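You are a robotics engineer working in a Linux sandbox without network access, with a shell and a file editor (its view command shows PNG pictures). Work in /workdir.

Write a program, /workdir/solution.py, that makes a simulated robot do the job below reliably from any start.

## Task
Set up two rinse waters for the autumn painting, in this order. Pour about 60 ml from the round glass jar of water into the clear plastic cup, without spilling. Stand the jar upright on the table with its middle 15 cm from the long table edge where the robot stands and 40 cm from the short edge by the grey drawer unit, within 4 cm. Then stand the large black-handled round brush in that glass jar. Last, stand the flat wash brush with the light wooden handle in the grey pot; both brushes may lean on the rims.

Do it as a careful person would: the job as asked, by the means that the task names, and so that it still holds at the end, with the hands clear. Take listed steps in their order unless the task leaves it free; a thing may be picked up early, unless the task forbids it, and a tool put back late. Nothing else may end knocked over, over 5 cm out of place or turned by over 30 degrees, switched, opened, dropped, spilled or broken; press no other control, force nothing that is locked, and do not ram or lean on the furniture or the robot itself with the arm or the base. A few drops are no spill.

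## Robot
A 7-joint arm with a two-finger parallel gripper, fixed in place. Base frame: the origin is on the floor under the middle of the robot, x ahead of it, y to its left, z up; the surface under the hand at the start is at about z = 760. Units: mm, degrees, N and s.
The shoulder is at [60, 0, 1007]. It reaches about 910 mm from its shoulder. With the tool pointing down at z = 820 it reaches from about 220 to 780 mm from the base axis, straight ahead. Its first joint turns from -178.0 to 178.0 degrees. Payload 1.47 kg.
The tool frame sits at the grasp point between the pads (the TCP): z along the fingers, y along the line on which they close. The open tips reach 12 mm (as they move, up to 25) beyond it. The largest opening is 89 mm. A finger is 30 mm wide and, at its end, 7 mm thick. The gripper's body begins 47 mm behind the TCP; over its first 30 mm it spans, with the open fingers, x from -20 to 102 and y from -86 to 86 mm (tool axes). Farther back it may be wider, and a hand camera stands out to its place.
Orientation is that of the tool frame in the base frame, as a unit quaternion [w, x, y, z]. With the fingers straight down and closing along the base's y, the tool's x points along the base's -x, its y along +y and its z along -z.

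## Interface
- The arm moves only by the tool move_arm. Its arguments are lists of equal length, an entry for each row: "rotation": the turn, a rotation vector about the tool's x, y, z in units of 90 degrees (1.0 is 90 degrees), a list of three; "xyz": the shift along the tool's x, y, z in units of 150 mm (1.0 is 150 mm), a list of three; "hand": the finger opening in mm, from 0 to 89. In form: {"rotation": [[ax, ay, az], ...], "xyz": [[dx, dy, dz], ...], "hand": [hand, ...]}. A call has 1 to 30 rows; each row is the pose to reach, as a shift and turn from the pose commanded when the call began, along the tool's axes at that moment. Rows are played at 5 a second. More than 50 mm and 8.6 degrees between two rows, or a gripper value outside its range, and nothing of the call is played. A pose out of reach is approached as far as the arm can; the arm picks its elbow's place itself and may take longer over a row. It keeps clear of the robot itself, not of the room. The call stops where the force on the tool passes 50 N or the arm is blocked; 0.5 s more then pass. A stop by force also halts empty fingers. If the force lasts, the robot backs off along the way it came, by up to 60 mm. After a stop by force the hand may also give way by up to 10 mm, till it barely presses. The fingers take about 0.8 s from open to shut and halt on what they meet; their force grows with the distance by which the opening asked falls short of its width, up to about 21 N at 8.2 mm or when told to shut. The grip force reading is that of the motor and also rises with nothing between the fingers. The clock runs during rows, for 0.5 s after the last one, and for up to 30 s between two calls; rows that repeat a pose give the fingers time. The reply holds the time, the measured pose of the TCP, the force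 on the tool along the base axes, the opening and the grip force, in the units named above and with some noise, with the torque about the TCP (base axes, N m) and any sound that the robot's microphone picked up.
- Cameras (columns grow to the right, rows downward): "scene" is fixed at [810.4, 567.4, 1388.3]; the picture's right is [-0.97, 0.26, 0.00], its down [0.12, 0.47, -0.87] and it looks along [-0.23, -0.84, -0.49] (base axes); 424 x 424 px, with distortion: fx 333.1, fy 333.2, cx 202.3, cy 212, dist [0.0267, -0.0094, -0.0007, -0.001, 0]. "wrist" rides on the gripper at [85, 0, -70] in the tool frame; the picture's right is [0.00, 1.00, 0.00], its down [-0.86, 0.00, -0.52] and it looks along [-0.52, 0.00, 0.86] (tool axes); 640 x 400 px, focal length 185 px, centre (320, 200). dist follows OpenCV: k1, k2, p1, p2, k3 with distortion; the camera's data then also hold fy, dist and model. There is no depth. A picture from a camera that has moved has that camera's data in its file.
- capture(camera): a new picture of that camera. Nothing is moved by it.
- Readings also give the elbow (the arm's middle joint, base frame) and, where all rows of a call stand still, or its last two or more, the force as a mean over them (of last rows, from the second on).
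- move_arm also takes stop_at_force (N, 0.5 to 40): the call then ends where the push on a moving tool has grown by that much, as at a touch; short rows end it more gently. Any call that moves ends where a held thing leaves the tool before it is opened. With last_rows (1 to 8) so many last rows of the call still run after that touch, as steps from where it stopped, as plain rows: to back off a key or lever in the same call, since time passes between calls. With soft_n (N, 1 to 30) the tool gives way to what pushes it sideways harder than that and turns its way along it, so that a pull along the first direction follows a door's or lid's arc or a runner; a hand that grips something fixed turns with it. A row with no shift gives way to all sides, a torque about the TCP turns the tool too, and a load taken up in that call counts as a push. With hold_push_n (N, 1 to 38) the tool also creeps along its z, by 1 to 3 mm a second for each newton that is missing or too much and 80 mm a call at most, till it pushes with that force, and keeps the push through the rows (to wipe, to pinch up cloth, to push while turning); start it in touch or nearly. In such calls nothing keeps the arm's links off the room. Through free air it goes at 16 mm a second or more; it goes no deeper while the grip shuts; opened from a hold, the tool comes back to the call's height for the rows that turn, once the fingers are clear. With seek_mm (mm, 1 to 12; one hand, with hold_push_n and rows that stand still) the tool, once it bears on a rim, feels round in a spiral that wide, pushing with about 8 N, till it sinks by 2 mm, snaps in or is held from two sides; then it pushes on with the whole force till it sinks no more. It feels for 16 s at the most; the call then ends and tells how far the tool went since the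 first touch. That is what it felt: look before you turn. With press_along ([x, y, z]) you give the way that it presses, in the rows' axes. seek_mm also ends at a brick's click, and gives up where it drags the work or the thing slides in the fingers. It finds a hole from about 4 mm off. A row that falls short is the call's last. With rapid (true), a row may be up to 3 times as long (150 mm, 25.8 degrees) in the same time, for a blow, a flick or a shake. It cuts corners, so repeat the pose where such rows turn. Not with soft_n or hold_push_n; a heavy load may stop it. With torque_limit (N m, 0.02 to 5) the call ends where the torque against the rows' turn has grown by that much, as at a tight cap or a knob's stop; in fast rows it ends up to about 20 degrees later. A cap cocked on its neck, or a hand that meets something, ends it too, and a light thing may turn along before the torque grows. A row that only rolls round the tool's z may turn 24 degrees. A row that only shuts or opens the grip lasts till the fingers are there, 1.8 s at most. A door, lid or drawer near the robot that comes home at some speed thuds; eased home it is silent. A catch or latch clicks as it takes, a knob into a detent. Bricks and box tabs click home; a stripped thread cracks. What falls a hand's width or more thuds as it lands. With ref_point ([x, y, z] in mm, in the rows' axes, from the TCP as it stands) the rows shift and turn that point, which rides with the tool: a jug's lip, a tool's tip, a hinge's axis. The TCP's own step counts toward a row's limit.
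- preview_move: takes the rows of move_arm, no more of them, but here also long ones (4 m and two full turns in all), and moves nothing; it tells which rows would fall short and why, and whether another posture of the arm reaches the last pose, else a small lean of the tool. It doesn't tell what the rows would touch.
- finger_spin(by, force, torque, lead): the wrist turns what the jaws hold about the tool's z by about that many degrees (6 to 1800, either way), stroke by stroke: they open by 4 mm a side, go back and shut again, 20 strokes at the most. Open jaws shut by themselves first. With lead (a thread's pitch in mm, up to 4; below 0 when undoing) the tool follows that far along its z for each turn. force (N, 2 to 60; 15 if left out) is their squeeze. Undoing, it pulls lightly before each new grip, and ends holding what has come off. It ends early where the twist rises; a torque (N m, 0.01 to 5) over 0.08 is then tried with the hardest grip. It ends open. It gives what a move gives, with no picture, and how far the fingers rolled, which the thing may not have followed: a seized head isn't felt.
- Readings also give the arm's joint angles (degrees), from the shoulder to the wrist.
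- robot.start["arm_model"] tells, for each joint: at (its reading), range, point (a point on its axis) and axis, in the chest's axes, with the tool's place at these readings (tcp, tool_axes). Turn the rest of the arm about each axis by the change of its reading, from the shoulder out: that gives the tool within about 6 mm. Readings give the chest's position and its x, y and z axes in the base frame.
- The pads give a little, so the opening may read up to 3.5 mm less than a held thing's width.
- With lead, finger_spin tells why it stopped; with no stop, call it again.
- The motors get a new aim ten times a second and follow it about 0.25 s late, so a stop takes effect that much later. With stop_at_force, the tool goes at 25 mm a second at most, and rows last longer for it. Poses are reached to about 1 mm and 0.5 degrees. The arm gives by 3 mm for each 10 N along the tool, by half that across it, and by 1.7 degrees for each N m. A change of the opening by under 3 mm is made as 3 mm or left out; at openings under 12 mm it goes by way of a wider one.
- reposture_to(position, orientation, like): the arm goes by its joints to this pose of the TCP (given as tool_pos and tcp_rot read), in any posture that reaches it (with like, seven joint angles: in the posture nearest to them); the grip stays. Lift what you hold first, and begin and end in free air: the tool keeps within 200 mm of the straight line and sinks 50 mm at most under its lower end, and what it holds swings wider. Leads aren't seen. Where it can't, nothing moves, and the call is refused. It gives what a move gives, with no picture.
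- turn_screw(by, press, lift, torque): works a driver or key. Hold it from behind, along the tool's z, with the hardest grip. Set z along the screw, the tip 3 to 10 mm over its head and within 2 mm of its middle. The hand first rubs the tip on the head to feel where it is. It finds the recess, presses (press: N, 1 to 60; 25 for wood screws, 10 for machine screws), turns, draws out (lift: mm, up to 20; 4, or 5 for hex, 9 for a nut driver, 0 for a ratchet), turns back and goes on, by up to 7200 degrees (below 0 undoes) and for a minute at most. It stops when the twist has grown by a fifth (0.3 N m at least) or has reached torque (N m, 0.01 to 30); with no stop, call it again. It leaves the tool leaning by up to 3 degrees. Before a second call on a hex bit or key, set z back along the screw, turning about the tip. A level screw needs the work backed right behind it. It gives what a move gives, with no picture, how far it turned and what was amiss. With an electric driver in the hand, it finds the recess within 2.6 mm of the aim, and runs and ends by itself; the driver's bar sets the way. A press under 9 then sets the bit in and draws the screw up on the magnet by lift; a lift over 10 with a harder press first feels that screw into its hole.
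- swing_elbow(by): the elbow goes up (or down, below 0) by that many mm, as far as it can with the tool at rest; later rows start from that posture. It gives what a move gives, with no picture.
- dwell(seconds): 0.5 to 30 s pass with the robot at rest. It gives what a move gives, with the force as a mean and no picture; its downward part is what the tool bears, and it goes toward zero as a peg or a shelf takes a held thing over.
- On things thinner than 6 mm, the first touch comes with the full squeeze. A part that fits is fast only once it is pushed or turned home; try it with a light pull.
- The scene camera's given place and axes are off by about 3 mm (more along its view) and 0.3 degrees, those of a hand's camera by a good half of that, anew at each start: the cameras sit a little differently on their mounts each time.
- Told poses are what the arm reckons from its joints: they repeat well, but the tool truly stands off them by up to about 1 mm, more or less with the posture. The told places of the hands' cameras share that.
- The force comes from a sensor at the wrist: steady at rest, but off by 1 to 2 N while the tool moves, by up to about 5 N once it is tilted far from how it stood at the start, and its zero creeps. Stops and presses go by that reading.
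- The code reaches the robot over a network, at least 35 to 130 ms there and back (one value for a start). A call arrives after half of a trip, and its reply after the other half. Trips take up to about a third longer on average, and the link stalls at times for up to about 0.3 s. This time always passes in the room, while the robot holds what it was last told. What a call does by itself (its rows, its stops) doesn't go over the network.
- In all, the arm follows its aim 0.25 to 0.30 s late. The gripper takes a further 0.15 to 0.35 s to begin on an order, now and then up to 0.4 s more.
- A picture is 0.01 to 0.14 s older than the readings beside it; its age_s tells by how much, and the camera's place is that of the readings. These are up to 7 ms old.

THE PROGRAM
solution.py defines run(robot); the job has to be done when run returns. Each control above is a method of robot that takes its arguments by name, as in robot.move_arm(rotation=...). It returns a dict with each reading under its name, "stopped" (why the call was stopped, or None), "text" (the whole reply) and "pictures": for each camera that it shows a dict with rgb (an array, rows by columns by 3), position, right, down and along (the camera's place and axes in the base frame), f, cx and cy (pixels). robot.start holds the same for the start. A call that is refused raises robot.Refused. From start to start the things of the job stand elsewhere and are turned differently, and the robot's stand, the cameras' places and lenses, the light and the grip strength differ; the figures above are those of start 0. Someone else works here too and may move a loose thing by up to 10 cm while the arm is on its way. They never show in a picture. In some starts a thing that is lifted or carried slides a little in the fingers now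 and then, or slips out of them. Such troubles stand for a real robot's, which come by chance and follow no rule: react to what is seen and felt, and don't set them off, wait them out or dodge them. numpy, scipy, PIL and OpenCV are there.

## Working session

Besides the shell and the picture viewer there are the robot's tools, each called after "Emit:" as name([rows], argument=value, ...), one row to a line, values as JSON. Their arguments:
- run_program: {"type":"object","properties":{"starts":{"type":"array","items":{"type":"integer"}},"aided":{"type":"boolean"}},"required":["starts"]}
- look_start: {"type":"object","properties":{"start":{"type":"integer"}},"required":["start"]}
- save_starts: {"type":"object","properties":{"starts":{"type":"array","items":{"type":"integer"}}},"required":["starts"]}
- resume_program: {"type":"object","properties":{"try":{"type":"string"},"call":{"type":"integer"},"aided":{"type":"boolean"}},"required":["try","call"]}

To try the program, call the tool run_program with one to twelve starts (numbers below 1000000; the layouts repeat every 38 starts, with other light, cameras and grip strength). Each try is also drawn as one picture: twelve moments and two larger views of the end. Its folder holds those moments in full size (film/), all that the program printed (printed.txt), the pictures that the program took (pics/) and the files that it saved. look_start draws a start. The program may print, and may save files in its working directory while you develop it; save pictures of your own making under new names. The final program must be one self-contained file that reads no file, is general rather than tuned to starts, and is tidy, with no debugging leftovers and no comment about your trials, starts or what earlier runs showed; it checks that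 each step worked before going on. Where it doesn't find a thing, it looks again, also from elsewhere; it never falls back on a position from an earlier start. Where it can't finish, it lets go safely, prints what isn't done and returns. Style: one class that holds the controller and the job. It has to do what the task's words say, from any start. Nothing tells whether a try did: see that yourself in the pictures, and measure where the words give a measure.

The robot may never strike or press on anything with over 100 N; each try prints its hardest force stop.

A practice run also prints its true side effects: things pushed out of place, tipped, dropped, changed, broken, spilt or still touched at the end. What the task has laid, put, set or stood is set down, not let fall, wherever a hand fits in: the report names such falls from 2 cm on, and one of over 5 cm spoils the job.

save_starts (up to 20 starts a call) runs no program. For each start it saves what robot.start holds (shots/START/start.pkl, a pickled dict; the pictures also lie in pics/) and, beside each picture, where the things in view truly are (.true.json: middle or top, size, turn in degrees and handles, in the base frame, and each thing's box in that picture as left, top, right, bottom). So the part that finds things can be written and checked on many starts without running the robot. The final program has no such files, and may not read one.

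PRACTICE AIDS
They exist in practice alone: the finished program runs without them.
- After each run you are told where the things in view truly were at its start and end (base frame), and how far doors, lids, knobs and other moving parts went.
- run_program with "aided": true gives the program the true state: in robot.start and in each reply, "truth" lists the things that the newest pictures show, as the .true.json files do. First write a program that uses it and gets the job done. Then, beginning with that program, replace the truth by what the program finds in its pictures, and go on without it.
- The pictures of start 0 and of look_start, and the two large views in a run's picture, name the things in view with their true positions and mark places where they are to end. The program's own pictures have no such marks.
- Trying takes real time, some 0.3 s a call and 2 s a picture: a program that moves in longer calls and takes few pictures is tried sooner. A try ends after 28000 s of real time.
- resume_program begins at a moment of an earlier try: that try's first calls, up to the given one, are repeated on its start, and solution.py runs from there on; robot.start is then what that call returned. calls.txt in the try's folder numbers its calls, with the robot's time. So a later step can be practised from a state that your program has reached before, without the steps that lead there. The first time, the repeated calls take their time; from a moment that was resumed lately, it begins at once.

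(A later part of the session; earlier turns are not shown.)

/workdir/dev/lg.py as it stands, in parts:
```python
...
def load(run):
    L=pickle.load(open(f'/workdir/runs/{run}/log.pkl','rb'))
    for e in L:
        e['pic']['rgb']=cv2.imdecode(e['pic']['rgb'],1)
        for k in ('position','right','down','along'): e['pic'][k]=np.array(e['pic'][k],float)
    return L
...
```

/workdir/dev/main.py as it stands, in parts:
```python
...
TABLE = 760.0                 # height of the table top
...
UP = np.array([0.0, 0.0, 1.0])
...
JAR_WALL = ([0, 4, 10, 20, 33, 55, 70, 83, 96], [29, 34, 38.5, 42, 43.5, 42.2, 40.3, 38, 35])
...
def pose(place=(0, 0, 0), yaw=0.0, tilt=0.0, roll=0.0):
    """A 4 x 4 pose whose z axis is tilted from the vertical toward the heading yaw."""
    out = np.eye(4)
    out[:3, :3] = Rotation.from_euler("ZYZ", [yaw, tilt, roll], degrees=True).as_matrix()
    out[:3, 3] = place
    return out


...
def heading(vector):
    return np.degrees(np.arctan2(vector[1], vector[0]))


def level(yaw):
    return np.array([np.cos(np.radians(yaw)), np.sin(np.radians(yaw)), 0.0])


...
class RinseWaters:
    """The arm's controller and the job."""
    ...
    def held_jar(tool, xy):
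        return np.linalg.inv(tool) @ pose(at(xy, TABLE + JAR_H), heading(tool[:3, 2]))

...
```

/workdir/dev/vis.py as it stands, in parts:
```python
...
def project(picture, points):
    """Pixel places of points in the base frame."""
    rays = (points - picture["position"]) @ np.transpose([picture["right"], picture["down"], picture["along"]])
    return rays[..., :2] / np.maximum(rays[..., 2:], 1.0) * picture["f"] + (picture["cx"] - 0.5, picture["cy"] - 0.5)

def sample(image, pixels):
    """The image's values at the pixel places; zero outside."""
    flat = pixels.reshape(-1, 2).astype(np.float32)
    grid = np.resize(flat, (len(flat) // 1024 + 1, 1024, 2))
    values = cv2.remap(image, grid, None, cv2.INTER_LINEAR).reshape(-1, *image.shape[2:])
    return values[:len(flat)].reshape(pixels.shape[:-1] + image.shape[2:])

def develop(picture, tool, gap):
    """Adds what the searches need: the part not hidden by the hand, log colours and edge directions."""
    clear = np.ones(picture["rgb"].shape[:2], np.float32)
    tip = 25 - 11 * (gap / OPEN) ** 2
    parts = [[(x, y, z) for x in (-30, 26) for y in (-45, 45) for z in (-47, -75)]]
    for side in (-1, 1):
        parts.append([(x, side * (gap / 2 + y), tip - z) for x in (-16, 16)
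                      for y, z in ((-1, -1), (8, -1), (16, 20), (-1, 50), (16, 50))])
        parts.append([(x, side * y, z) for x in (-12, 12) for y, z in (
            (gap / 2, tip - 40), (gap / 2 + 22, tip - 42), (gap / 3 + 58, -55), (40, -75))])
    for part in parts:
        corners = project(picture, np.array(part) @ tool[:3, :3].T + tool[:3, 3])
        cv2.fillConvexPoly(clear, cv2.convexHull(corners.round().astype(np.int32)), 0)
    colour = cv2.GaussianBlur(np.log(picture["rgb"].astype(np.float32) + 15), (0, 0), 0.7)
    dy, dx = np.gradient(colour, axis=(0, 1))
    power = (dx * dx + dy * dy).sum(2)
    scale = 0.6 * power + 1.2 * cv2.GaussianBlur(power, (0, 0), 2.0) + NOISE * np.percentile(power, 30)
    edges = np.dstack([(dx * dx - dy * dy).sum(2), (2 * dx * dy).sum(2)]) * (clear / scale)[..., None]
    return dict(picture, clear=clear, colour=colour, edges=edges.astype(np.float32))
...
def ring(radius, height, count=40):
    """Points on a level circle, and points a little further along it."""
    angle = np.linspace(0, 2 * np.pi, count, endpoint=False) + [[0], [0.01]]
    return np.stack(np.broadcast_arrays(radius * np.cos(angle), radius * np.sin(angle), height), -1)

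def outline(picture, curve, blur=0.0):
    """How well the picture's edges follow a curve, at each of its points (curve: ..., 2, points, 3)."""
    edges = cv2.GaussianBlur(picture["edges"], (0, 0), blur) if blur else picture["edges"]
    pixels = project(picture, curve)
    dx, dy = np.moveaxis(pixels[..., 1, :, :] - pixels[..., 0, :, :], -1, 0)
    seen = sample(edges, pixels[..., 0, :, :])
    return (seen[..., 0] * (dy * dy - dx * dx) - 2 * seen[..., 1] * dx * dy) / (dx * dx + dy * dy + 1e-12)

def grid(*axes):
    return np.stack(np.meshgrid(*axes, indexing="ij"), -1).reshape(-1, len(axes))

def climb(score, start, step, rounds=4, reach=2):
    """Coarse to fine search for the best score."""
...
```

View /workdir/m.png

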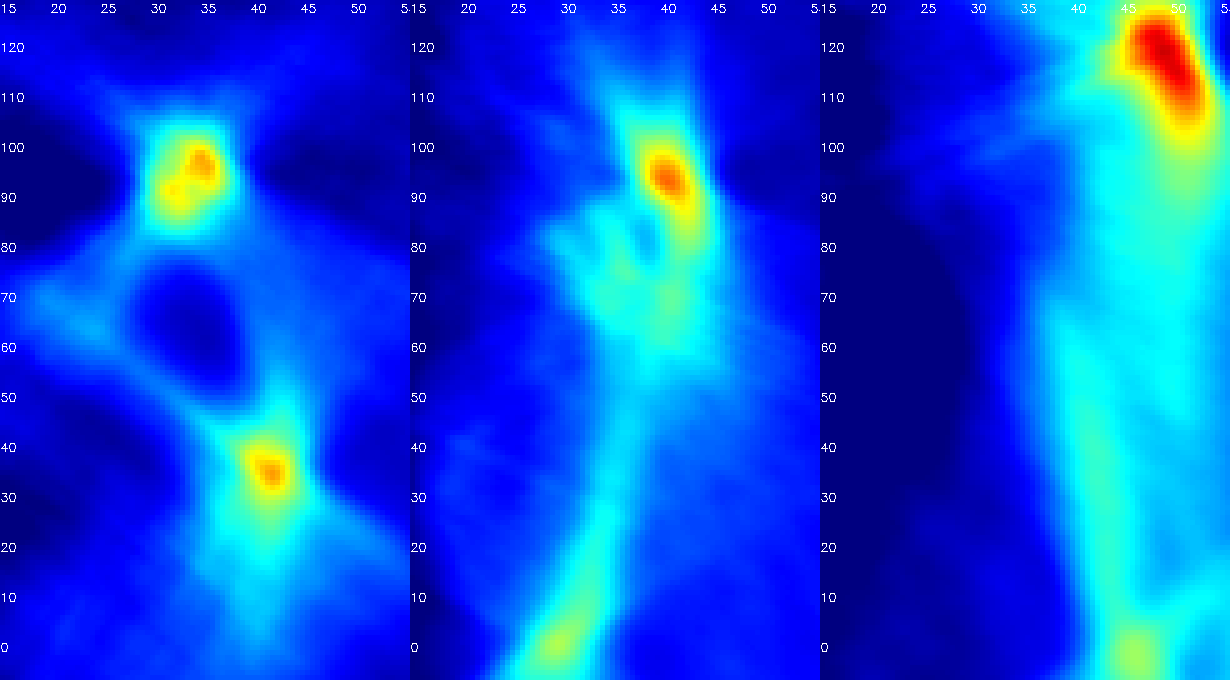

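```bash
cd /workdir/dev; cat >> vis.py <<'E'

def table_colour(picture):
    """The log colour of the bare table: the commonest bright colour."""
    colours = picture["colour"][picture["clear"] > 0][::7]
    light = colours.mean(1)
    low, high = np.percentile(light, (80, 95))
    return np.median(colours[(light >= low) & (light <= high)], 0)

def jar_wall(h): return np.interp(h, *JAR_WALL)

def vessel_score(name, pictures, spots, blur=0.0, parts=False):
    """How much the pictures look like that vessel standing at each of the spots."""
    feet = np.c_[spots, np.full(len(spots), TABLE)][:, None]
    total, weight = 0.0, 0.0
    for picture in pictures:
        def follows(radius, height):
            return outline(picture, feet[:, None] + ring(radius, height), blur).mean(-1)
        def tone(radius, height):
            pixels = project(picture, feet + ring(radius, height, 10)[0])
            return np.median(sample(picture["colour"], pixels), 1) - table_colour(picture)
        if name == "jar":
            water = np.max([follows(jar_wall(h) - 1.5, h) for h in range(18, 56, 4)], 0)
            fit = 0.3 * follows(35, 97) + 0.3 * follows(32, 91) + 0.4 * water
            colour = tone(25, 25); seen = ring(35, 96)
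        elif name == "cup":
            fit = 0.65 * follows(40, 94) + 0.35 * follows(29, 1)
            colour = tone(30, 94); seen = ring(40, 94)
        else:
            fit = follows(49, 119)
            colour = tone(35, 119); seen = ring(49, 119)
        clear = sample(picture["clear"], project(picture, feet + seen[0])).mean(1)
        if parts: return fit, clear, colour
        total, weight = total + fit, weight + clear
    return total / np.maximum(weight, 0.8)
E
cat > t.py <<'E'
from vis import *
import lg,time,sys
np.set_printoptions(precision=2,suppress=True)
name=sys.argv[1]
AREA={'jar':(410,880,280,930),'cup':(10,340,400,950),'pot':(10,330,10,380)}[name]
for run in ['010_start%s'%k for k in '2 0 30 34 10 21'.split()]+['009_start1','009_start7']:
    L=lg.load(run); T=L[0]['table']['top']; o=np.array([T[0]-135,T[1]-885])
    for i in {'jar':(3,4,5,6),'cup':(0,2),'pot':(0,1)}[name]:
        e=L[i]; p=develop(e['pic'],e['tool'],e['gap']); c=np.array(e['truth'][name]['centre'][:2])
        t=time.time()
        G=grid(np.arange(AREA[0],AREA[1],5),np.arange(AREA[2],AREA[3],5))+o
        s=vessel_score(name,[p],G,1.0)
        out=[]
        for k in range(3):
            j=np.argmax(s); b,v=climb(lambda q:vessel_score(name,[p],q),G[j],(2,2),3); s[np.linalg.norm(G-G[j],axis=1)<25]=-1
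            f,cl,col=vessel_score(name,[p],b[None],parts=True); col=col[0]
            out.append('%s %.2f c%.1f L%.2f b%.2f'%((b-c).round(1) if np.linalg.norm(b-c)<20 else (b-o).round(),v,cl[0],col.mean(),col[2]-col[0]))
        print(run[9:],i,' | '.join(out[:2]),'%.1fs'%(time.time()-t))
E
for n in jar cup pot; do echo $n; python3 t.py $n ; done
```

```text
jar
2 3 [0. 0.] 0.61 c1.0 L-0.27 b0.05 | [496. 383.] 0.42 c0.9 L-0.38 b0.14 1.7s
2 4 [ 1.5 -0.5] 0.56 c1.0 L-0.21 b0.04 | [474. 379.] 0.41 c1.0 L-0.31 b0.07 1.4s
2 5 [ 1. -1.] 0.51 c1.0 L-0.23 b0.03 | [475. 392.] 0.30 c1.0 L-0.45 b0.25 1.5s
2 6 [-1. -1.] 0.49 c1.0 L-0.25 b0.05 | [500. 353.] 0.27 c1.0 L-0.73 b0.82 1.4s
0 3 [596. 384.] 0.44 c1.0 L-0.25 b-0.20 | [495. 385.] 0.44 c0.9 L-0.40 b0.13 1.6s
0 4 [-2.5 -3. ] 0.49 c1.0 L-0.24 b0.04 | [716. 781.] 0.29 c1.0 L-0.05 b-0.01 1.5s
0 5 [-2.5 -1.5] 0.45 c1.0 L-0.28 b0.04 | [565. 886.] 0.24 c0.8 L-0.86 b-0.10 1.7s
0 6 [-1.  0.] 0.47 c1.0 L-0.19 b0.04 | [790. 650.] 0.18 c0.7 L0.08 b0.01 1.5s
30 3 [ 1. -1.] 0.50 c1.0 L-0.24 b0.05 | [600. 384.] 0.43 c1.0 L-0.23 b-0.17 1.2s
30 4 [0. 0.] 0.49 c1.0 L-0.16 b0.04 | [736. 548.] 0.27 c1.0 L-0.06 b0.02 1.2s
30 5 [ 0.5 -0.5] 0.51 c1.0 L-0.21 b0.04 | [812. 554.] 0.24 c1.0 L-0.26 b0.10 1.5s
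30 6 [ 1.  -0.5] 0.45 c1.0 L-0.25 b0.05 | [800. 554.] 0.22 c1.0 L-0.27 b0.07 1.2s
34 3 [ 2. -2.] 0.52 c1.0 L-0.27 b0.05 | [494. 383.] 0.42 c0.9 L-0.34 b0.12 1.2s
34 4 [-3.5  1. ] 0.55 c1.0 L-0.19 b0.05 | [609. 366.] 0.44 c1.0 L-0.57 b-1.56 1.1s
34 5 [-1.5  0.5] 0.50 c1.0 L-0.23 b0.04 | [620. 367.] 0.27 c0.6 L-0.86 b-1.69 1.5s
34 6 [-1.5  0.5] 0.55 c1.0 L-0.25 b0.06 | [662. 285.] 0.19 c0.7 L-0.91 b-0.08 1.1s
10 3 [595. 382.] 0.46 c1.0 L-0.24 b-0.16 | [494. 383.] 0.44 c0.9 L-0.36 b0.12 1.2s
10 4 [-6.5  0.5] 0.57 c1.0 L-0.15 b0.04 | [609. 404.] 0.38 c1.0 L-0.13 b-0.05 1.3s
10 5 [-3.5  0. ] 0.57 c1.0 L-0.24 b0.03 | [810. 697.] 0.23 c1.0 L-0.11 b0.02 1.3s
10 6 [-3.5  1. ] 0.53 c1.0 L-0.26 b0.03 | [785. 435.] 0.24 c0.6 L0.02 b0.00 1.3s
21 3 [-3.5 -1. ] 0.64 c1.0 L-0.26 b0.04 | [596. 381.] 0.46 c1.0 L-0.22 b-0.17 1.4s
21 4 [-5.  -2.5] 0.57 c1.0 L-0.21 b0.04 | [582. 376.] 0.42 c1.0 L-0.24 b-0.12 1.4s
21 5 [-2.5 -2.5] 0.52 c1.0 L-0.25 b0.04 | [479. 386.] 0.31 c0.8 L-0.72 b0.78 1.4s
21 6 [-3. -2.] 0.57 c1.0 L-0.24 b0.04 | [590. 320.] 0.27 c1.0 L-0.14 b-0.15 1.8s
1 3 [ 1.  -0.5] 0.60 c1.0 L-0.24 b0.04 | [601. 383.] 0.44 c1.0 L-0.22 b-0.12 2.3s
1 4 [ 1.  -1.5] 0.60 c1.0 L-0.21 b0.03 | [594. 380.] 0.44 c1.0 L-0.25 b-0.17 2.1s
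1 5 [ 1. -1.] 0.55 c1.0 L-0.24 b0.04 | [590. 392.] 0.33 c1.0 L-0.23 b-0.08 1.5s
1 6 [ 2.  -1.5] 0.61 c1.0 L-0.26 b0.04 | [626. 348.] 0.34 c1.0 L-0.63 b-1.52 1.5s
7 3 [ 0. -2.] 0.64 c1.0 L-0.25 b0.05 | [600. 380.] 0.45 c1.0 L-0.22 b-0.19 1.6s
7 4 [585. 365.] 0.42 c1.0 L-0.27 b-0.24 | [ 2.  -1.5] 0.51 c1.0 L-0.20 b0.04 1.4s
7 5 [ 0. -2.] 0.49 c1.0 L-0.21 b0.03 | [630. 349.] 0.29 c1.0 L-0.65 b-1.55 1.4s
7 6 [ 1.  -1.5] 0.56 c1.0 L-0.21 b0.04 | [519. 890.] 0.27 c0.6 L-0.93 b-0.12 1.5s
cup
2 0 [0.5 2. ] 0.59 c1.0 L-0.17 b-0.01 | [262. 847.] 0.15 c1.0 L-0.08 b0.00 0.4s
2 2 [2. 1.] 0.47 c0.6 L-0.23 b-0.01 | [334. 628.] 0.17 c1.0 L-0.50 b-0.21 0.3s
0 0 [-1.  1.] 0.53 c1.0 L-0.20 b-0.00 | [ 10. 705.] 0.19 c1.0 L-1.30 b0.02 0.3s
0 2 [-2.5  0.5] 0.51 c1.0 L-0.19 b0.00 | [ 61. 914.] 0.15 c0.7 L-0.03 b0.00 0.2s
30 0 [-0.5  1. ] 0.49 c1.0 L-0.20 b-0.01 | [ 12. 506.] 0.18 c1.0 L-1.31 b0.02 0.4s
30 2 [1.  0.5] 0.50 c1.0 L-0.23 b0.00 | [316. 802.] 0.17 c0.7 L-1.21 b-0.56 0.4s
34 0 [ 12. 864.] 0.14 c1.0 L-0.58 b-0.37 | [ 11. 630.] 0.14 c0.3 L-0.57 b-0.43 0.4s
34 2 [-1.  -1.5] 0.45 c1.0 L-0.28 b-0.01 | [320. 641.] 0.16 c0.7 L-0.56 b-0.26 0.4s
10 0 [-5.5  2. ] 0.54 c0.6 L-0.24 b-0.01 | [132. 692.] 0.23 c0.7 L-0.21 b-0.01 0.3s
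10 2 [-3.   2.5] 0.59 c1.0 L-0.21 b-0.01 | [ 60. 916.] 0.15 c0.7 L-0.03 b0.00 0.2s
21 0 [-3.  -2.5] 0.55 c1.0 L-0.18 b-0.01 | [-10.  -14.5] 0.24 c1.0 L-0.19 b-0.01 0.4s
21 2 [ 1.  -1.5] 0.53 c1.0 L-0.18 b-0.00 | [ 61. 916.] 0.15 c0.6 L0.00 b0.00 0.5s
1 0 [ 1.5 -1.5] 0.52 c1.0 L-0.25 b-0.02 | [ 16. 554.] 0.24 c1.0 L-1.33 b0.01 0.8s
1 2 [2.  0.5] 0.53 c1.0 L-0.22 b-0.01 | [ -9. -14.] 0.25 c1.0 L-0.22 b-0.00 0.5s
7 0 [-0.5 -2.5] 0.50 c0.8 L-0.13 b-0.00 | [ 76. 714.] 0.16 c1.0 L0.01 b0.01 0.5s
7 2 [ 0. -2.] 0.55 c1.0 L-0.21 b-0.01 | [318. 640.] 0.17 c0.7 L-0.61 b-0.34 0.4s
pot
2 0 [ 0.  -1.5] 0.71 c1.0 L-1.46 b0.04 | [217.  86.] 0.32 c1.0 L-0.73 b-0.39 0.3s
2 1 [ 1.5 -1.5] 0.71 c1.0 L-1.55 b0.01 | [ 64. 230.] 0.29 c1.0 L-1.29 b-0.00 0.3s
0 0 [0.5 3. ] 0.57 c1.0 L-1.32 b0.04 | [237. 111.] 0.24 c1.0 L-0.58 b-0.29 0.3s
0 1 [-1.5  1. ] 0.73 c1.0 L-1.42 b0.00 | [130. 118.] 0.28 c1.0 L-1.16 b0.00 0.3s
30 0 [-0.5 -3. ] 0.71 c1.0 L-1.43 b0.02 | [191. 230.] 0.19 c1.0 L-0.35 b0.00 0.3s
30 1 [ 2.5 -2. ] 0.69 c1.0 L-1.39 b0.04 | [158. 166.] 0.24 c1.0 L-1.24 b0.01 0.2s
34 0 [-0.5  1. ] 0.74 c1.0 L-1.58 b0.01 | [238. 169.] 0.23 c1.0 L-1.20 b-0.01 0.1s
34 1 [-3.  1.] 0.59 c1.0 L-1.62 b0.04 | [210. 140.] 0.23 c1.0 L-1.19 b0.01 0.1s
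10 0 [-1.5 -2.5] 0.67 c1.0 L-1.34 b0.02 | [82. 82.] 0.30 c1.0 L-0.60 b-0.46 0.1s
10 1 [-1.   0.5] 0.64 c1.0 L-1.41 b0.01 | [152. 112.] 0.32 c1.0 L-1.08 b0.02 0.1s
21 0 [-4.  -5.5] 0.67 c1.0 L-1.40 b0.03 | [82. 82.] 0.33 c1.0 L-0.63 b-0.46 0.1s
21 1 [-2.5 -2. ] 0.70 c1.0 L-1.44 b0.02 | [116. 165.] 0.29 c1.0 L-1.09 b0.02 0.1s
1 0 [ 2.5 -2.5] 0.76 c1.0 L-1.49 b0.02 | [133. 301.] 0.29 c0.7 L-0.70 b-0.00 0.1s
1 1 [ 2.5 -2. ] 0.68 c1.0 L-1.42 b-0.00 | [ 84. 218.] 0.32 c1.0 L-1.22 b0.00 0.2s
7 0 [ 0.5 -2.5] 0.82 c1.0 L-1.47 b0.01 | [222. 278.] 0.27 c1.0 L-1.09 b-0.01 0.2s
7 1 [ 0.5 -2. ] 0.71 c1.0 L-1.51 b0.03 | [188. 234.] 0.23 c1.0 L-0.98 b-0.01 0.1s
```

```bash
cd /workdir/dev; cat > t.py <<'E'
from vis import *
import kin,lg
ims=[]
for run in ('010_start2','010_start10','010_start21'):
    L=lg.load(run); e=L[6]; p=e['pic']; print(e['gap'],np.linalg.inv(e['tool'])@np.r_[p['position'],1], e['tool'][:3,:3].T@p['along'])
    im=cv2.resize(np.clip(p['rgb'][210:350,150:490,::-1]*1.6,0,255).astype(np.uint8),None,fx=4,fy=4,interpolation=cv2.INTER_CUBIC)
    for s in (-1,1):
      for x in (-15,15):
        for y,z in ((44.4,14),(51.4,14),(44.4,-25)):
            q=project(p,(e['tool']@[x,s*y,z,1])[:3]); cv2.circle(im,tuple(((q-(150,210)+.5)*4).astype(int)),2,(0,0,255),-1)
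    ims.append(im)
cv2.imwrite('../m.png',np.vstack(ims))
E
python3 t.py
```

```text
88.7 [ 84.5  -0.6 -69.9   1. ] [-0.5  0.   0.9]
88.8 [ 83.7  -0.  -71.    1. ] [-0.5  0.   0.9]
88.7 [ 83.9   0.7 -71.4   1. ] [-0.5  0.   0.9]
```

View /workdir/m.png

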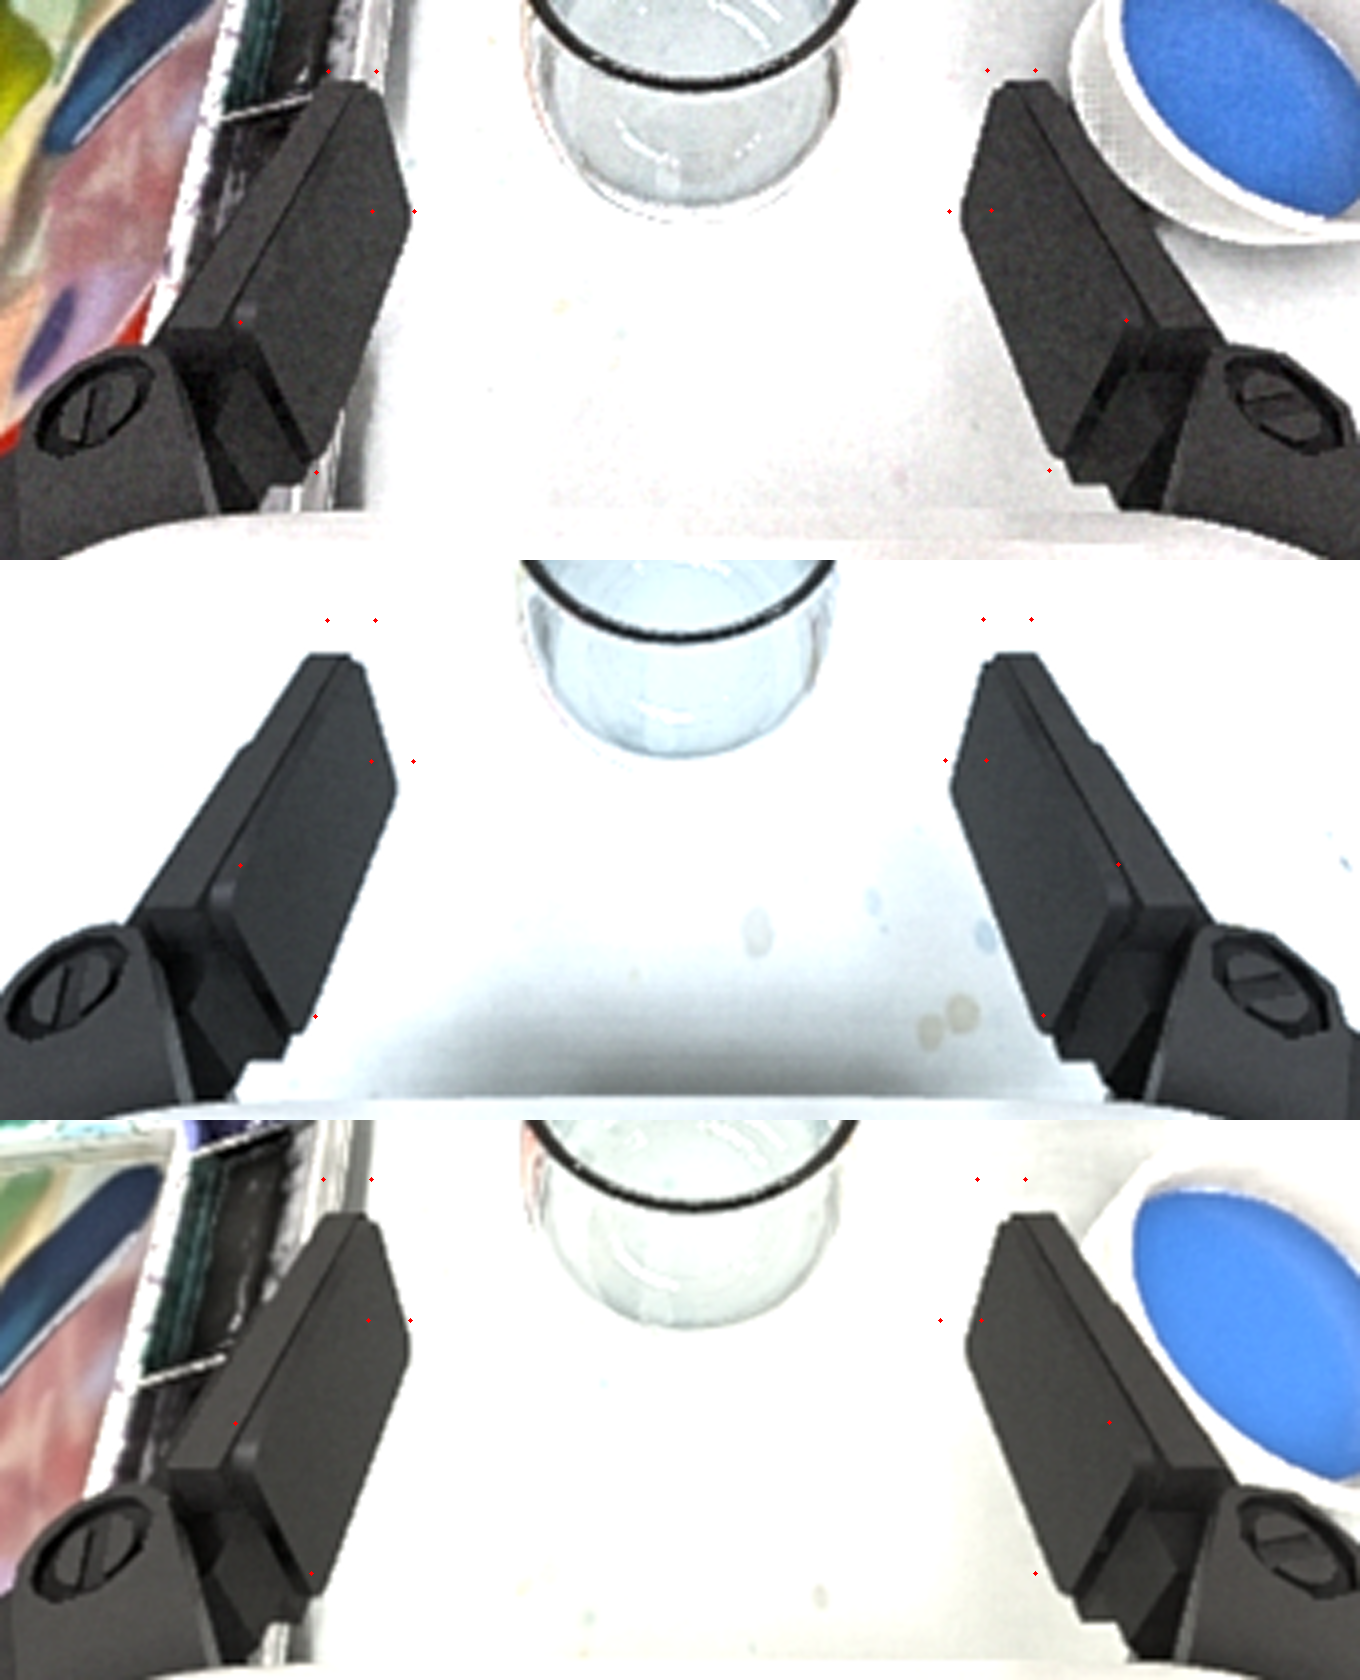

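```bash
cd /workdir/dev; cat >> vis.py <<'E'

def polyline(corners, count=10):
    """Points along a chain of straight pieces, and points a little further along them."""
    corners = np.asarray(corners, float)
    parts = (np.arange(count) + 1.0) / (count + 1) + [[0], [0.01]]
    points = corners[:-1, None] + parts[:, None, :, None] * np.diff(corners, axis=0)[:, None]
    return points.reshape(2, -1, 3)

FINGER = np.array([(15, 58, -22), (15, 51.4, 12), (15, 45, 12), (-13, 44.4, 12), (-15, 44.4, -24)], float)
def camera_error(pictures, tools, F=FINGER, start=(0,0,0), step=2.5, rounds=6):
    curve = np.concatenate([polyline(F), polyline(F * (1, -1, 1))], 1)
    def score(errors):
        return sum(outline(p, (curve - errors[:, None, None]) @ t[:3, :3].T + t[:3, 3], 0.7).mean(-1) for p, t in zip(pictures, tools))/len(tools)
    return climb(score, start, (step,) * 3, rounds,3 if step>2 else 1)
E
cat > t.py <<'E'
from vis import *
import kin,lg
np.set_printoptions(precision=2,suppress=True,linewidth=150)
P=[];T=[]
for s in range(40):
    st=kin.load(s); w,x,y,z=st['tcp_rot']; t=pose(st['tool_pos']); t[:3,:3]=Rotation.from_quat([x,y,z,w]).as_matrix()
    p=develop(st['pictures']['wrist'],t,89,hide=False); p['edges']=cv2.GaussianBlur(p['edges'],(0,0),.7); P.append({k:v for k,v in p.items() if k not in('rgb','colour','clear')}); T.append(t)
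F=FINGER.copy()
E=np.array([camera_error([p],[t],F)[0] for p,t in zip(P,T)])
for it in range(4):
    E-=E.mean(0)
    def tot(F):
        curve = np.concatenate([polyline(F), polyline(F * (1, -1, 1))], 1)
        return np.mean([outline(p,(curve-e)@t[:3,:3].T+t[:3,3]).mean() for p,t,e in zip(P,T,E)])
    if it==0:
        sh,_=climb(lambda D:np.array([tot(F+(d[0],0,d[1])) for d in D]),(0,0),(1,1),3); F=F+(sh[0],0,sh[1]); F[:,0]=FINGER[:,0]+sh[0]; print(sh)
    for k in range(len(F)):
        ax=[(1,2),(1,2),(1,2),(0,2),(1,0)][k]
        def sc(D):
            out=[]
            for d in D: G=F.copy(); G[k,list(ax)]+=d; out.append(tot(G))
            return np.array(out)
        F[k,list(ax)]+=climb(sc,(0,0),(.6,.6),2,1)[0]
    R=[camera_error([p],[t],F) for p,t in zip(P,T)]; E=np.array([r[0] for r in R]); print(tot(F),E.mean(0),E.std(0),min(r[1] for r in R))
print(F); print(E[[2,0,30,34,10,21,1,7]]); print(np.abs(E).max(0))
E
sed -i 's/def develop(picture, tool, gap):/def develop(picture, tool, gap, hide=True):/; s/    for part in parts:/    for part in parts if hide else ():/' vis.py; time python3 t.py
```

```text
[-0.75 -0.5 ]
0.5222124288909511 [ 0.06 -0.03  0.07] [1.97 1.6  2.29] 0.29418609052216743
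0.5472986724969303 [ 0.24 -0.03 -0.19] [1.97 1.6  2.29] 0.30416147835313306
0.5743112420940346 [ 0.13 -0.02 -0.12] [1.93 1.61 2.26] 0.3097529353620132
0.612722329602404 [ 0.08 -0.02 -0.04] [1.93 1.58 2.13] 0.3658523499674982
[[ 14.25  54.4  -24.3 ]
 [ 14.25  51.4   11.8 ]
 [ 14.25  45.    11.5 ]
 [-14.05  44.4   11.2 ]
 [-15.75  45.   -24.5 ]]
[[-0.31 -1.48 -0.16]
 [ 1.02  0.7  -1.41]
 [ 0.86 -1.64 -0.55]
 [-0.86  2.58  1.88]
 [-0.62  1.02  0.94]
 [ 5.23  2.58 -5.7 ]
 [ 1.8  -0.86 -1.64]
 [ 0.23 -0.16 -0.23]]
[5.23 3.98 5.7 ]
real	0m15.358s
user	0m13.960s
sys	0m1.537s
```

```bash
cd /workdir/dev; sed -i 's/^FINGER = .*/FINGER = np.array([(14.2, 54.4, -24.3), (14.2, 51.4, 11.8), (14.2, 45, 11.5), (-14, 44.4, 11.2), (-15.7, 45, -24.5)])/' vis.py; python3 t.py; cat > t2.py <<'E'
from vis import *
import kin,lg
np.set_printoptions(precision=2,suppress=True,linewidth=150)
ims=[]
for run in ['010_start%s'%k for k in '2 0 30 34 10 21'.split()]+['009_start1','009_start7']:
    L=lg.load(run); P=[develop(e['pic'],e['tool'],89,False) for e in L[:7]]; T=[e['tool'] for e in L[:7]]
    e,v=camera_error(P[:3],T[:3]); print(run,e,round(v,2),*camera_error(P[3:],T[3:]))
    out=[]
    for name,idx in (('cup',(2,)),('pot',(1,)),('jar',(3,4,5,6))):
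        for i in idx:
            p=develop(dict(L[i]['pic'],position=L[i]['pic']['position']+T[i][:3,:3]@e),T[i],89); c=np.array(L[i]['truth'][name]['centre'][:2])
            out.append(climb(lambda q:vessel_score(name,[p],q),c,(3,3),4)[0]-c)
    print('    ',*[o.round(1) for o in out])
E
python3 t2.py
```

```text
[0. 0.]
0.6360401013718633 [ 0.07  0.01 -0.11] [1.87 1.59 2.22] 0.3255874641176327
0.6366641294929989 [-0.07 -0.01  0.01] [1.85 1.58 2.2 ] 0.3197296214590079
0.6366641294929989 [-0.07 -0.01  0.01] [1.85 1.58 2.2 ] 0.3197296214590079
0.6366641294929989 [-0.07 -0.01  0.01] [1.85 1.58 2.2 ] 0.3197296214590079
[[ 14.2  53.5 -23.7]
 [ 14.2  52.   11.8]
 [ 14.2  45.   11.5]
 [-14.   44.4  11.2]
 [-15.7  45.  -24.5]]
[[-0.31 -1.48 -0.23]
 [ 0.78  0.62 -1.25]
 [ 0.78 -1.64 -0.55]
 [-1.09  2.58  1.8 ]
 [-0.7   1.02  1.02]
 [-1.02 -1.09  1.41]
 [ 1.72 -0.86 -1.72]
 [ 0.   -0.16 -0.08]]
[4.92 3.98 6.25]
010_start2 [-0.31 -0.23 -0.78] 0.59 [-0.16 -0.39 -0.7 ] 0.47969110069196563
     [1.9 0.8] [ 1.1 -0.8] [-0.8  0. ] [-3.4  0.4] [ 0.4 -0.8] [-1.5 -0.8]
010_start0 [ 2.66  0.31 -1.09] 0.55 [ 2.5   0.7  -0.39] 0.6333108116163306
     [-0.4  1.1] [ 1.1 -0.8] [2.6 2.2] [1.9 1.9] [1.1 1.1] [-1.5 -0.8]
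010_start30 [-1.02  0.16 -1.02] 0.44 [-0.39 -0.08 -1.8 ] 0.545274278231439
     [ 1.1 -0.8] [ 1.1 -2.2] [-0.4 -1.1] [3. 0.] [ 2.6 -0.4] [-0.4 -0.8]
010_start34 [-0.08  1.41  1.88] 0.53 [-0.16  1.09  2.34] 0.6524411524018083
     [-0.4 -2.2] [-0.4  0. ] [ 2.2 -2.6] [-2.6 -0.4] [ 1.9 -1.9] [-0.8 -1.5]
010_start10 [1.88 0.78 1.48] 0.54 [1.33 0.86 1.88] 0.5789937856855096
     [-1.1  3.8] [0.8 0. ] [1.1 0.8] [-3.8 -0.4] [-0.8 -0.8] [-1.1  0. ]
010_start21 [ 1.17 -1.48  1.56] 0.55 [ 1.17 -1.95  2.27] 0.5561906980668105
     [0.4 1.1] [-1.1 -0.4] [-0.8  0. ] [ 1.9 -2.2] [ 2.6 -1.9] [-0.4 -1.1]
009_start1 [-0.31 -0.7  -2.66] 0.54 [ 0.7  -0.62 -3.12] 0.5031683566639853
     [0.4 0.8] [ 2.2 -1.5] [-0.4  0. ] [ 3.  -1.5] [-1.5  0.4] [0. 0.]
009_start7 [-0.86 -1.88 -0.55] 0.63 [-0.47 -1.88 -0.39] 0.5411215311188551
     [-1.1 -0.4] [-0.4 -0.4] [-0.8  0. ] [-3.4 -1.5] [0.4 0.4] [-0.8 -0.4]
```

```bash
cd /workdir/dev; sed -i 's/^FINGER = .*/FINGER = np.array([(14.2, 53.5, -23.7), (14.2, 52, 11.8), (14.2, 45, 11.5), (-14, 44.4, 11.2), (-15.7, 45, -24.5)])/' vis.py
cat >> vis.py <<'E'

def calibrated(run):
    import lg
    L=lg.load(run); O=[e for e in L[:7] if e['cam']=='wrist']
    err=camera_error([develop(e['pic'],e['tool'],89,False) for e in O],[e['tool'] for e in O])[0]
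    for e in L:
        if e['cam']=='wrist': e['pic']['position']=e['pic']['position']+e['tool'][:3,:3]@err
    return L
RUNS=['010_start%s'%k for k in '2 0 30 34 10 21'.split()]
E
cat > t.py <<'E'
from vis import *
import lg
np.set_printoptions(precision=2,suppress=True,linewidth=150)
ims=[]
for run in RUNS:
    L=calibrated(run); e=L[8]; p=develop(e['pic'],e['tool'],89,False); c=np.array(e['truth']['jar']['centre']); print(e['truth']['jar']); c[2]=760
    im=cv2.resize(np.clip(p['rgb'][165:345,225:415,::-1]*1.2,0,255).astype(np.uint8),None,fx=3,fy=3,interpolation=cv2.INTER_CUBIC)
    for r,h,col in ((35,96,(0,0,255)),(31.5,96,(0,255,0)),(41.5,36,(255,0,0))):
        for q in project(p,ring(r,h,36)[0]+c): cv2.circle(im,tuple(((q-(225,165)+.5)*3).astype(int)),1,col,-1)
    ims.append(im)
cv2.imwrite('../m.png',np.vstack([np.hstack(ims[:3]),np.hstack(ims[3:])]))
E
python3 t.py
```

```text
{'name': 'glass water jar', 'centre': [765.0, -199.0, 808.0], 'size': [88.0, 86.0, 96.0], 'yaw': 20.0, 'tilt': 0, 'foot_top_z': [760.0, 856.0]}
{'name': 'glass water jar', 'centre': [943.0, 17.0, 808.0], 'size': [88.0, 86.0, 96.0], 'yaw': 152.0, 'tilt': 0, 'foot_top_z': [760.0, 856.0]}
{'name': 'glass water jar', 'centre': [957.0, -53.0, 808.0], 'size': [88.0, 86.0, 96.0], 'yaw': -87.0, 'tilt': 0, 'foot_top_z': [760.0, 856.0]}
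{'name': 'glass water jar', 'centre': [936.0, 85.0, 808.0], 'size': [88.0, 86.0, 96.0], 'yaw': 121.0, 'tilt': 0, 'foot_top_z': [760.0, 856.0]}
{'name': 'glass water jar', 'centre': [954.0, -8.0, 808.0], 'size': [88.0, 86.0, 96.0], 'yaw': -129.0, 'tilt': 0, 'foot_top_z': [760.0, 856.0]}
{'name': 'glass water jar', 'centre': [746.0, -211.0, 808.0], 'size': [88.0, 86.0, 96.0], 'yaw': -21.0, 'tilt': 0, 'foot_top_z': [760.0, 856.0]}
```

View /workdir/m.png

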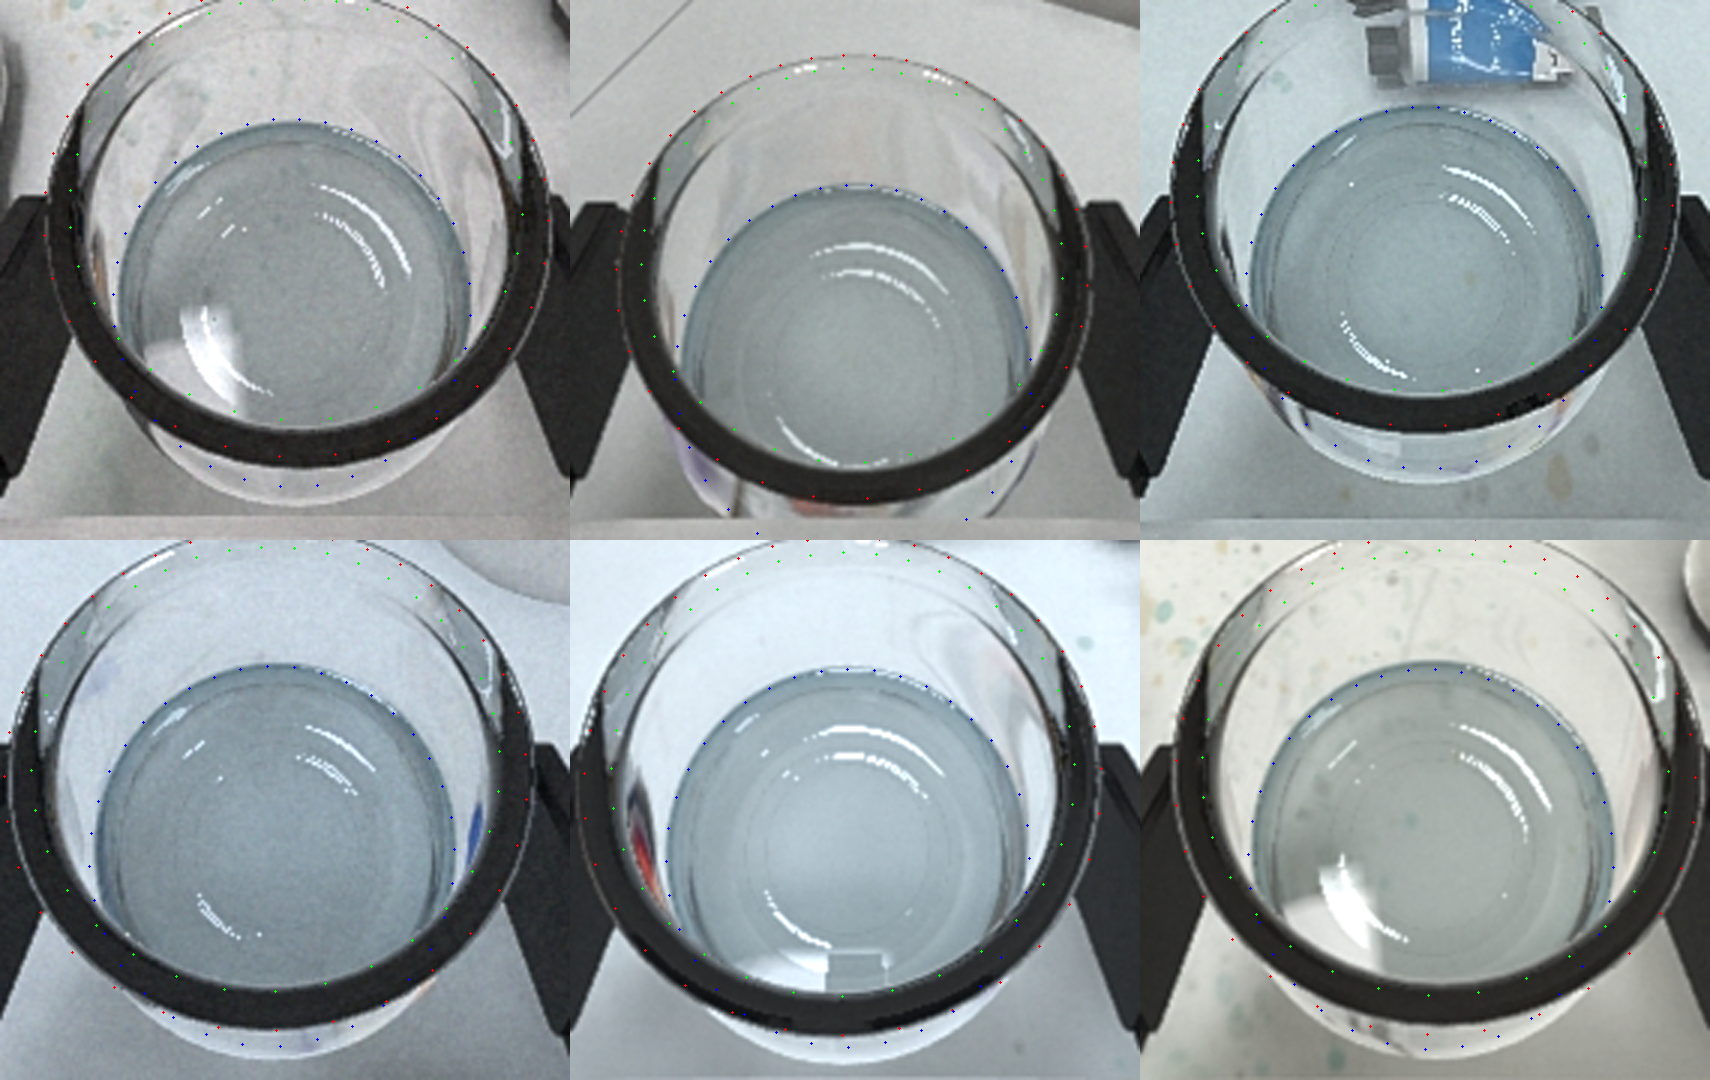

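```bash
cd /workdir/dev; cat >> vis.py <<'E'

def polish(score, start, step):
    """The best score near the start: a grid search, then a simplex search."""
    best, _ = climb(score, start, step, 3)
    simplex = best + np.vstack([np.zeros(len(best)), np.diag(step) / 4])
    found = optimize.minimize(lambda x: -score(x[None])[0], best, method="Nelder-Mead",
                              options={"initial_simplex": simplex, "xatol": 0.03, "fatol": 1.0})
    return found.x, -found.fun

def rim_pose(picture, jar):
    """Refits the pose of the held jar's rim."""
    curve = np.concatenate([ring(RO, 0, 72), ring(RI, HI, 72)[:, 16:57]], 1)
    ray = np.linalg.inv(jar)[:3] @ [*picture["position"], 1]
    ray /= np.linalg.norm(ray)
    basis = np.array([ray, np.cross(ray, [0, 1, 0]), [0, 1, 0]])
    def poses(changes):
        out = np.tile(np.eye(4), (len(changes), 1, 1))
        out[:, :3, :3] = Rotation.from_euler("y", changes[:, 3:], degrees=True).as_matrix()
        out[:, :3, 3] = changes[:, :3] @ basis
        return jar @ out
    def score(changes, blur=0):
        P = poses(changes)[:, None]
        return outline(picture, curve @ np.swapaxes(P[..., :3, :3], -1, -2) + P[..., None, :3, 3],blur).mean(-1)
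    G=grid(np.arange(-12,13,2),np.arange(-14,15,1.),(-1,0,1),np.arange(-12,13,3))
    start=G[np.argmax(score(G,1.0))]
    picture=dict(picture,edges=cv2.GaussianBlur(picture['edges'],(0,0),.8))
    best, value = polish(score, start, (1, .5, .5, 1.5))
    return poses(best[None])[0], value, best
RO,RI,HI=35.2,31.3,0
E
cat > t.py <<'E'
from vis import *
import lg,vis,time
np.set_printoptions(precision=1,suppress=True,linewidth=150)
for run in RUNS:
    L=calibrated(run); e=L[8]; c=np.array(e['truth']['jar']['centre'])
    held=RinseWaters.held_jar(e['tool'],c[:2]); print(run,'pitch %.0f'%np.degrees(np.arcsin(-e['tool'][2,2])),held[:3,3])
    for i in range(8,16):
        e=L[i]; p=develop(e['pic'],e['tool'],89,False); t=time.time()
        J0=e['tool']@held
        J,v,b=rim_pose(p,J0); tr=e['truth']['jar']
        tilt=np.degrees(np.arctan2(J[:3,2]@level(heading(np.cross(J[:3,1],UP))),J[2,2]))
        print('  ',i,'v %.2f'%v,b,'centre err',J[:3,3]-48*J[:3,2]-tr['centre'],'tilt %.1f true %s'%(tilt,tr['tilt']),'gap',e['gap'],'%.1fs'%(time.time()-t) if i==8 else '')
E
python3 t.py
```

```text
010_start2 pitch 28 [35.8  0.6 -7.8]
   8 v 0.52 [-1.   1.8 -0.4 -3.6] centre err [ 1.7 -0.6 -1.6] tilt -3.6 true 0 gap 88.4 1.4s
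   9 v 0.54 [-1.5  1.6  1.1 -4.6] centre err [ 3.1 -0.6 -1.4] tilt -4.5 true 0 gap 84.0 
   10 v 0.56 [-2.5  1.4  0.5 -5.1] centre err [-1.   4.4 -0.8] tilt -4.9 true 0 gap 84.0 
   11 v 0.51 [-2.3  1.5  0.3 -4.3] centre err [ 0.2  1.8 -3.4] tilt 40.6 true 45 gap 84.0 
   12 v 0.53 [-2.4  1.2  0.1 -2.6] centre err [ 0.2  1.7 -2.6] tilt 47.4 true 50 gap 84.0 
   13 v 0.52 [-2.5  1.1  0.2 -2.9] centre err [ 0.5  1.7 -2.7] tilt 42.1 true 45 gap 84.0 
   14 v 0.54 [-2.4  0.8  0.4 -2.5] centre err [-0.1  1.8 -2.8] tilt 47.5 true 50 gap 84.0 
   15 v 0.56 [-2.9  1.6  0.4 -5.3] centre err [-0.1  5.2 -1.2] tilt -5.2 true 0 gap 84.0 
010_start0 pitch 20 [27.7  0.2 -8.2]
   8 v 0.56 [-1.2  1.4 -0.5 -4.8] centre err [ 3.2  1.1 -1.6] tilt -4.8 true 0 gap 88.8 1.3s
   9 v 0.56 [-2.5  1.7  0.8 -5.6] centre err [ 3.6  0.9 -1.3] tilt -5.4 true 0 gap 82.0 
   10 v 0.52 [-1.9  1.1  1.  -4.2] centre err [ 1.4  2.3 -0.7] tilt -4.4 true 0 gap 82.0 
   11 v 0.52 [-3.4  1.2  0.8 -5.5] centre err [ 0.7  1.4 -4.6] tilt 39.3 true 45 gap 82.0 
   12 v 0.53 [-3.9  1.   0.8 -3.3] centre err [-0.1  0.6 -4.2] tilt 46.6 true 50 gap 82.0 
   13 v 0.57 [ -5.4   4.7   0.2 -11.5] centre err [ 1.7  2.  -5. ] tilt 33.3 true 40 gap 81.5 
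   14 v 0.57 [ -4.9   4.4   0.3 -11.7] centre err [ 1.8  2.  -4.9] tilt 38.2 true 45 gap 81.5 
   15 v 0.57 [ -7.3   5.9   0.7 -10.4] centre err [ 2.5  2.6 -0.2] tilt -10.1 true 5 gap 80.5 
010_start30 pitch 28 [38.3 -1.3 -5.4]
   8 v 0.54 [ 0.4  0.5 -0.4 -1.8] centre err [ 0.9 -0.4  0.1] tilt -1.8 true 0 gap 88.4 1.2s
   9 v 0.54 [-1.2  1.6 -1.4 -4.1] centre err [ 2.8 -0.6  0.2] tilt -4.0 true 0 gap 83.0 
   10 v 0.47 [-9.2 -1.6 -1.1  1.9] centre err [ 0.5  0.  -1. ] tilt 2.0 true 6 gap 80.2 
   11 v 0.47 [-9.7 -1.6 -1.4  1.7] centre err [ 0.5  0.1 -2.3] tilt 46.2 true 50 gap 80.2 
   12 v 0.43 [-9.4 -2.1 -1.   1.8] centre err [ 0.5  0.5 -1.9] tilt 51.7 true 55 gap 80.2 
   13 v 0.48 [-9.  -2.3 -1.5  2.6] centre err [ 0.6 -0.  -1.4] tilt 47.9 true 51 gap 80.2 
   14 v 0.48 [-9.  -2.9 -1.3  4.1] centre err [0.1 1.3 0.4] tilt 53.9 true 55 gap 80.2 
   15 v 0.49 [-8.6 -2.  -1.   2.3] centre err [ 0.  -0.1 -0.3] tilt 2.4 true 5 gap 80.2 
010_start34 pitch 28 [35.6 -0.7 -8.3]
   8 v 0.57 [-0.7  0.4 -0.8 -4.5] centre err [ 3.4 -1.6 -0.6] tilt -4.5 true 0 gap 88.8 0.3s
   9 v 0.55 [ 0.  -0.1 -0.2 -3.7] centre err [ 3.3 -1.2 -0.3] tilt -3.6 true 0 gap 84.8 
   10 v 0.52 [-7.  -5.5 -0.5 -0.6] centre err [ 2.3 -2.2 -0.4] tilt -0.8 true 3 gap 81.5 
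   11 v 0.49 [-7.6 -5.1 -0.3 -1.9] centre err [ 1.5 -0.9 -3.5] tilt 42.9 true 48 gap 81.5 
   12 v 0.49 [-7.6 -5.1 -1.  -1.6] centre err [ 1.5 -1.3 -3.3] tilt 48.6 true 53 gap 81.5 
   13 v 0.47 [-7.4 -5.3 -0.9 -1.9] centre err [ 1.7 -1.2 -3.3] tilt 43.2 true 48 gap 81.5 
   14 v 0.47 [-7.  -5.3 -0.7 -0.5] centre err [ 1.3 -0.9 -2.8] tilt 49.5 true 53 gap 81.5 
   15 v 0.54 [-6.7 -5.3 -0.9  0.5] centre err [ 1.4 -1.  -0.1] tilt 0.6 true 3 gap 81.5 
010_start10 pitch 28 [36.3 -0.5 -9.6]
   8 v 0.52 [ 0.5 -0.3  0.6 -0.1] centre err [0.2 0.6 0.6] tilt -0.1 true 0 gap 88.8 0.7s
   9 v 0.54 [-1.1  1.1  0.3 -2.9] centre err [ 1.9  0.8 -1. ] tilt -2.9 true 0 gap 84.3 
   10 v 0.58 [-2.2  0.6  1.2 -5.9] centre err [-1.8  5.7 -1.3] tilt -6.2 true 0 gap 84.3 
   11 v 0.55 [-2.2  0.   1.3 -5.3] centre err [-2.1  4.5 -4. ] tilt 39.7 true 45 gap 84.3 
   12 v 0.56 [-2.8  0.4  0.9 -3.4] centre err [-1.6  2.6 -3.8] tilt 46.4 true 50 gap 84.3 
   13 v 0.54 [-2.7  0.1  1.3 -2.8] centre err [-2.3  2.  -3. ] tilt 41.8 true 45 gap 84.3 
   14 v 0.56 [-2.4  0.1  1.  -2.6] centre err [-2.2  2.4 -3.2] tilt 47.5 true 50 gap 84.3 
   15 v 0.58 [-2.8  0.9  0.8 -6.2] centre err [-1.6  6.2 -0.9] tilt -6.6 true 0 gap 84.3 
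010_start21 pitch 28 [36.3 -0.1 -9.1]
   8 v 0.55 [ 0.3 -0.8 -0.3 -5. ] centre err [ 4.7 -1.   0.8] tilt -5.0 true 0 gap 88.7 1.6s
   9 v 0.56 [ 0.2 -1.   0.  -4.3] centre err [ 3.5 -1.2  1.2] tilt -4.3 true 0 gap 84.4 
   10 v 0.58 [-0.9 -2.2 -0.5 -5.1] centre err [-3.3 -4.2 -1.2] tilt -5.0 true 0 gap 84.4 
   11 v 0.52 [-0.3 -3.1 -0.6 -3.7] centre err [-1.4 -2.1 -4. ] tilt 41.0 true 44 gap 84.4 
   12 v 0.53 [-0.8 -2.6 -0.6 -3.5] centre err [-1.2 -0.7 -3.7] tilt 46.6 true 50 gap 84.4 
   13 v 0.51 [-0.2 -3.4 -0.6 -2.6] centre err [-1.4 -1.5 -3. ] tilt 42.6 true 45 gap 84.4 
   14 v 0.53 [-0.4 -2.9 -0.6 -3.7] centre err [-1.3 -1.4 -3.9] tilt 46.0 true 49 gap 84.4 
   15 v 0.58 [-0.5 -2.6 -0.5 -4.7] centre err [-3.  -3.7 -0.5] tilt -4.4 true 0 gap 84.4 
```

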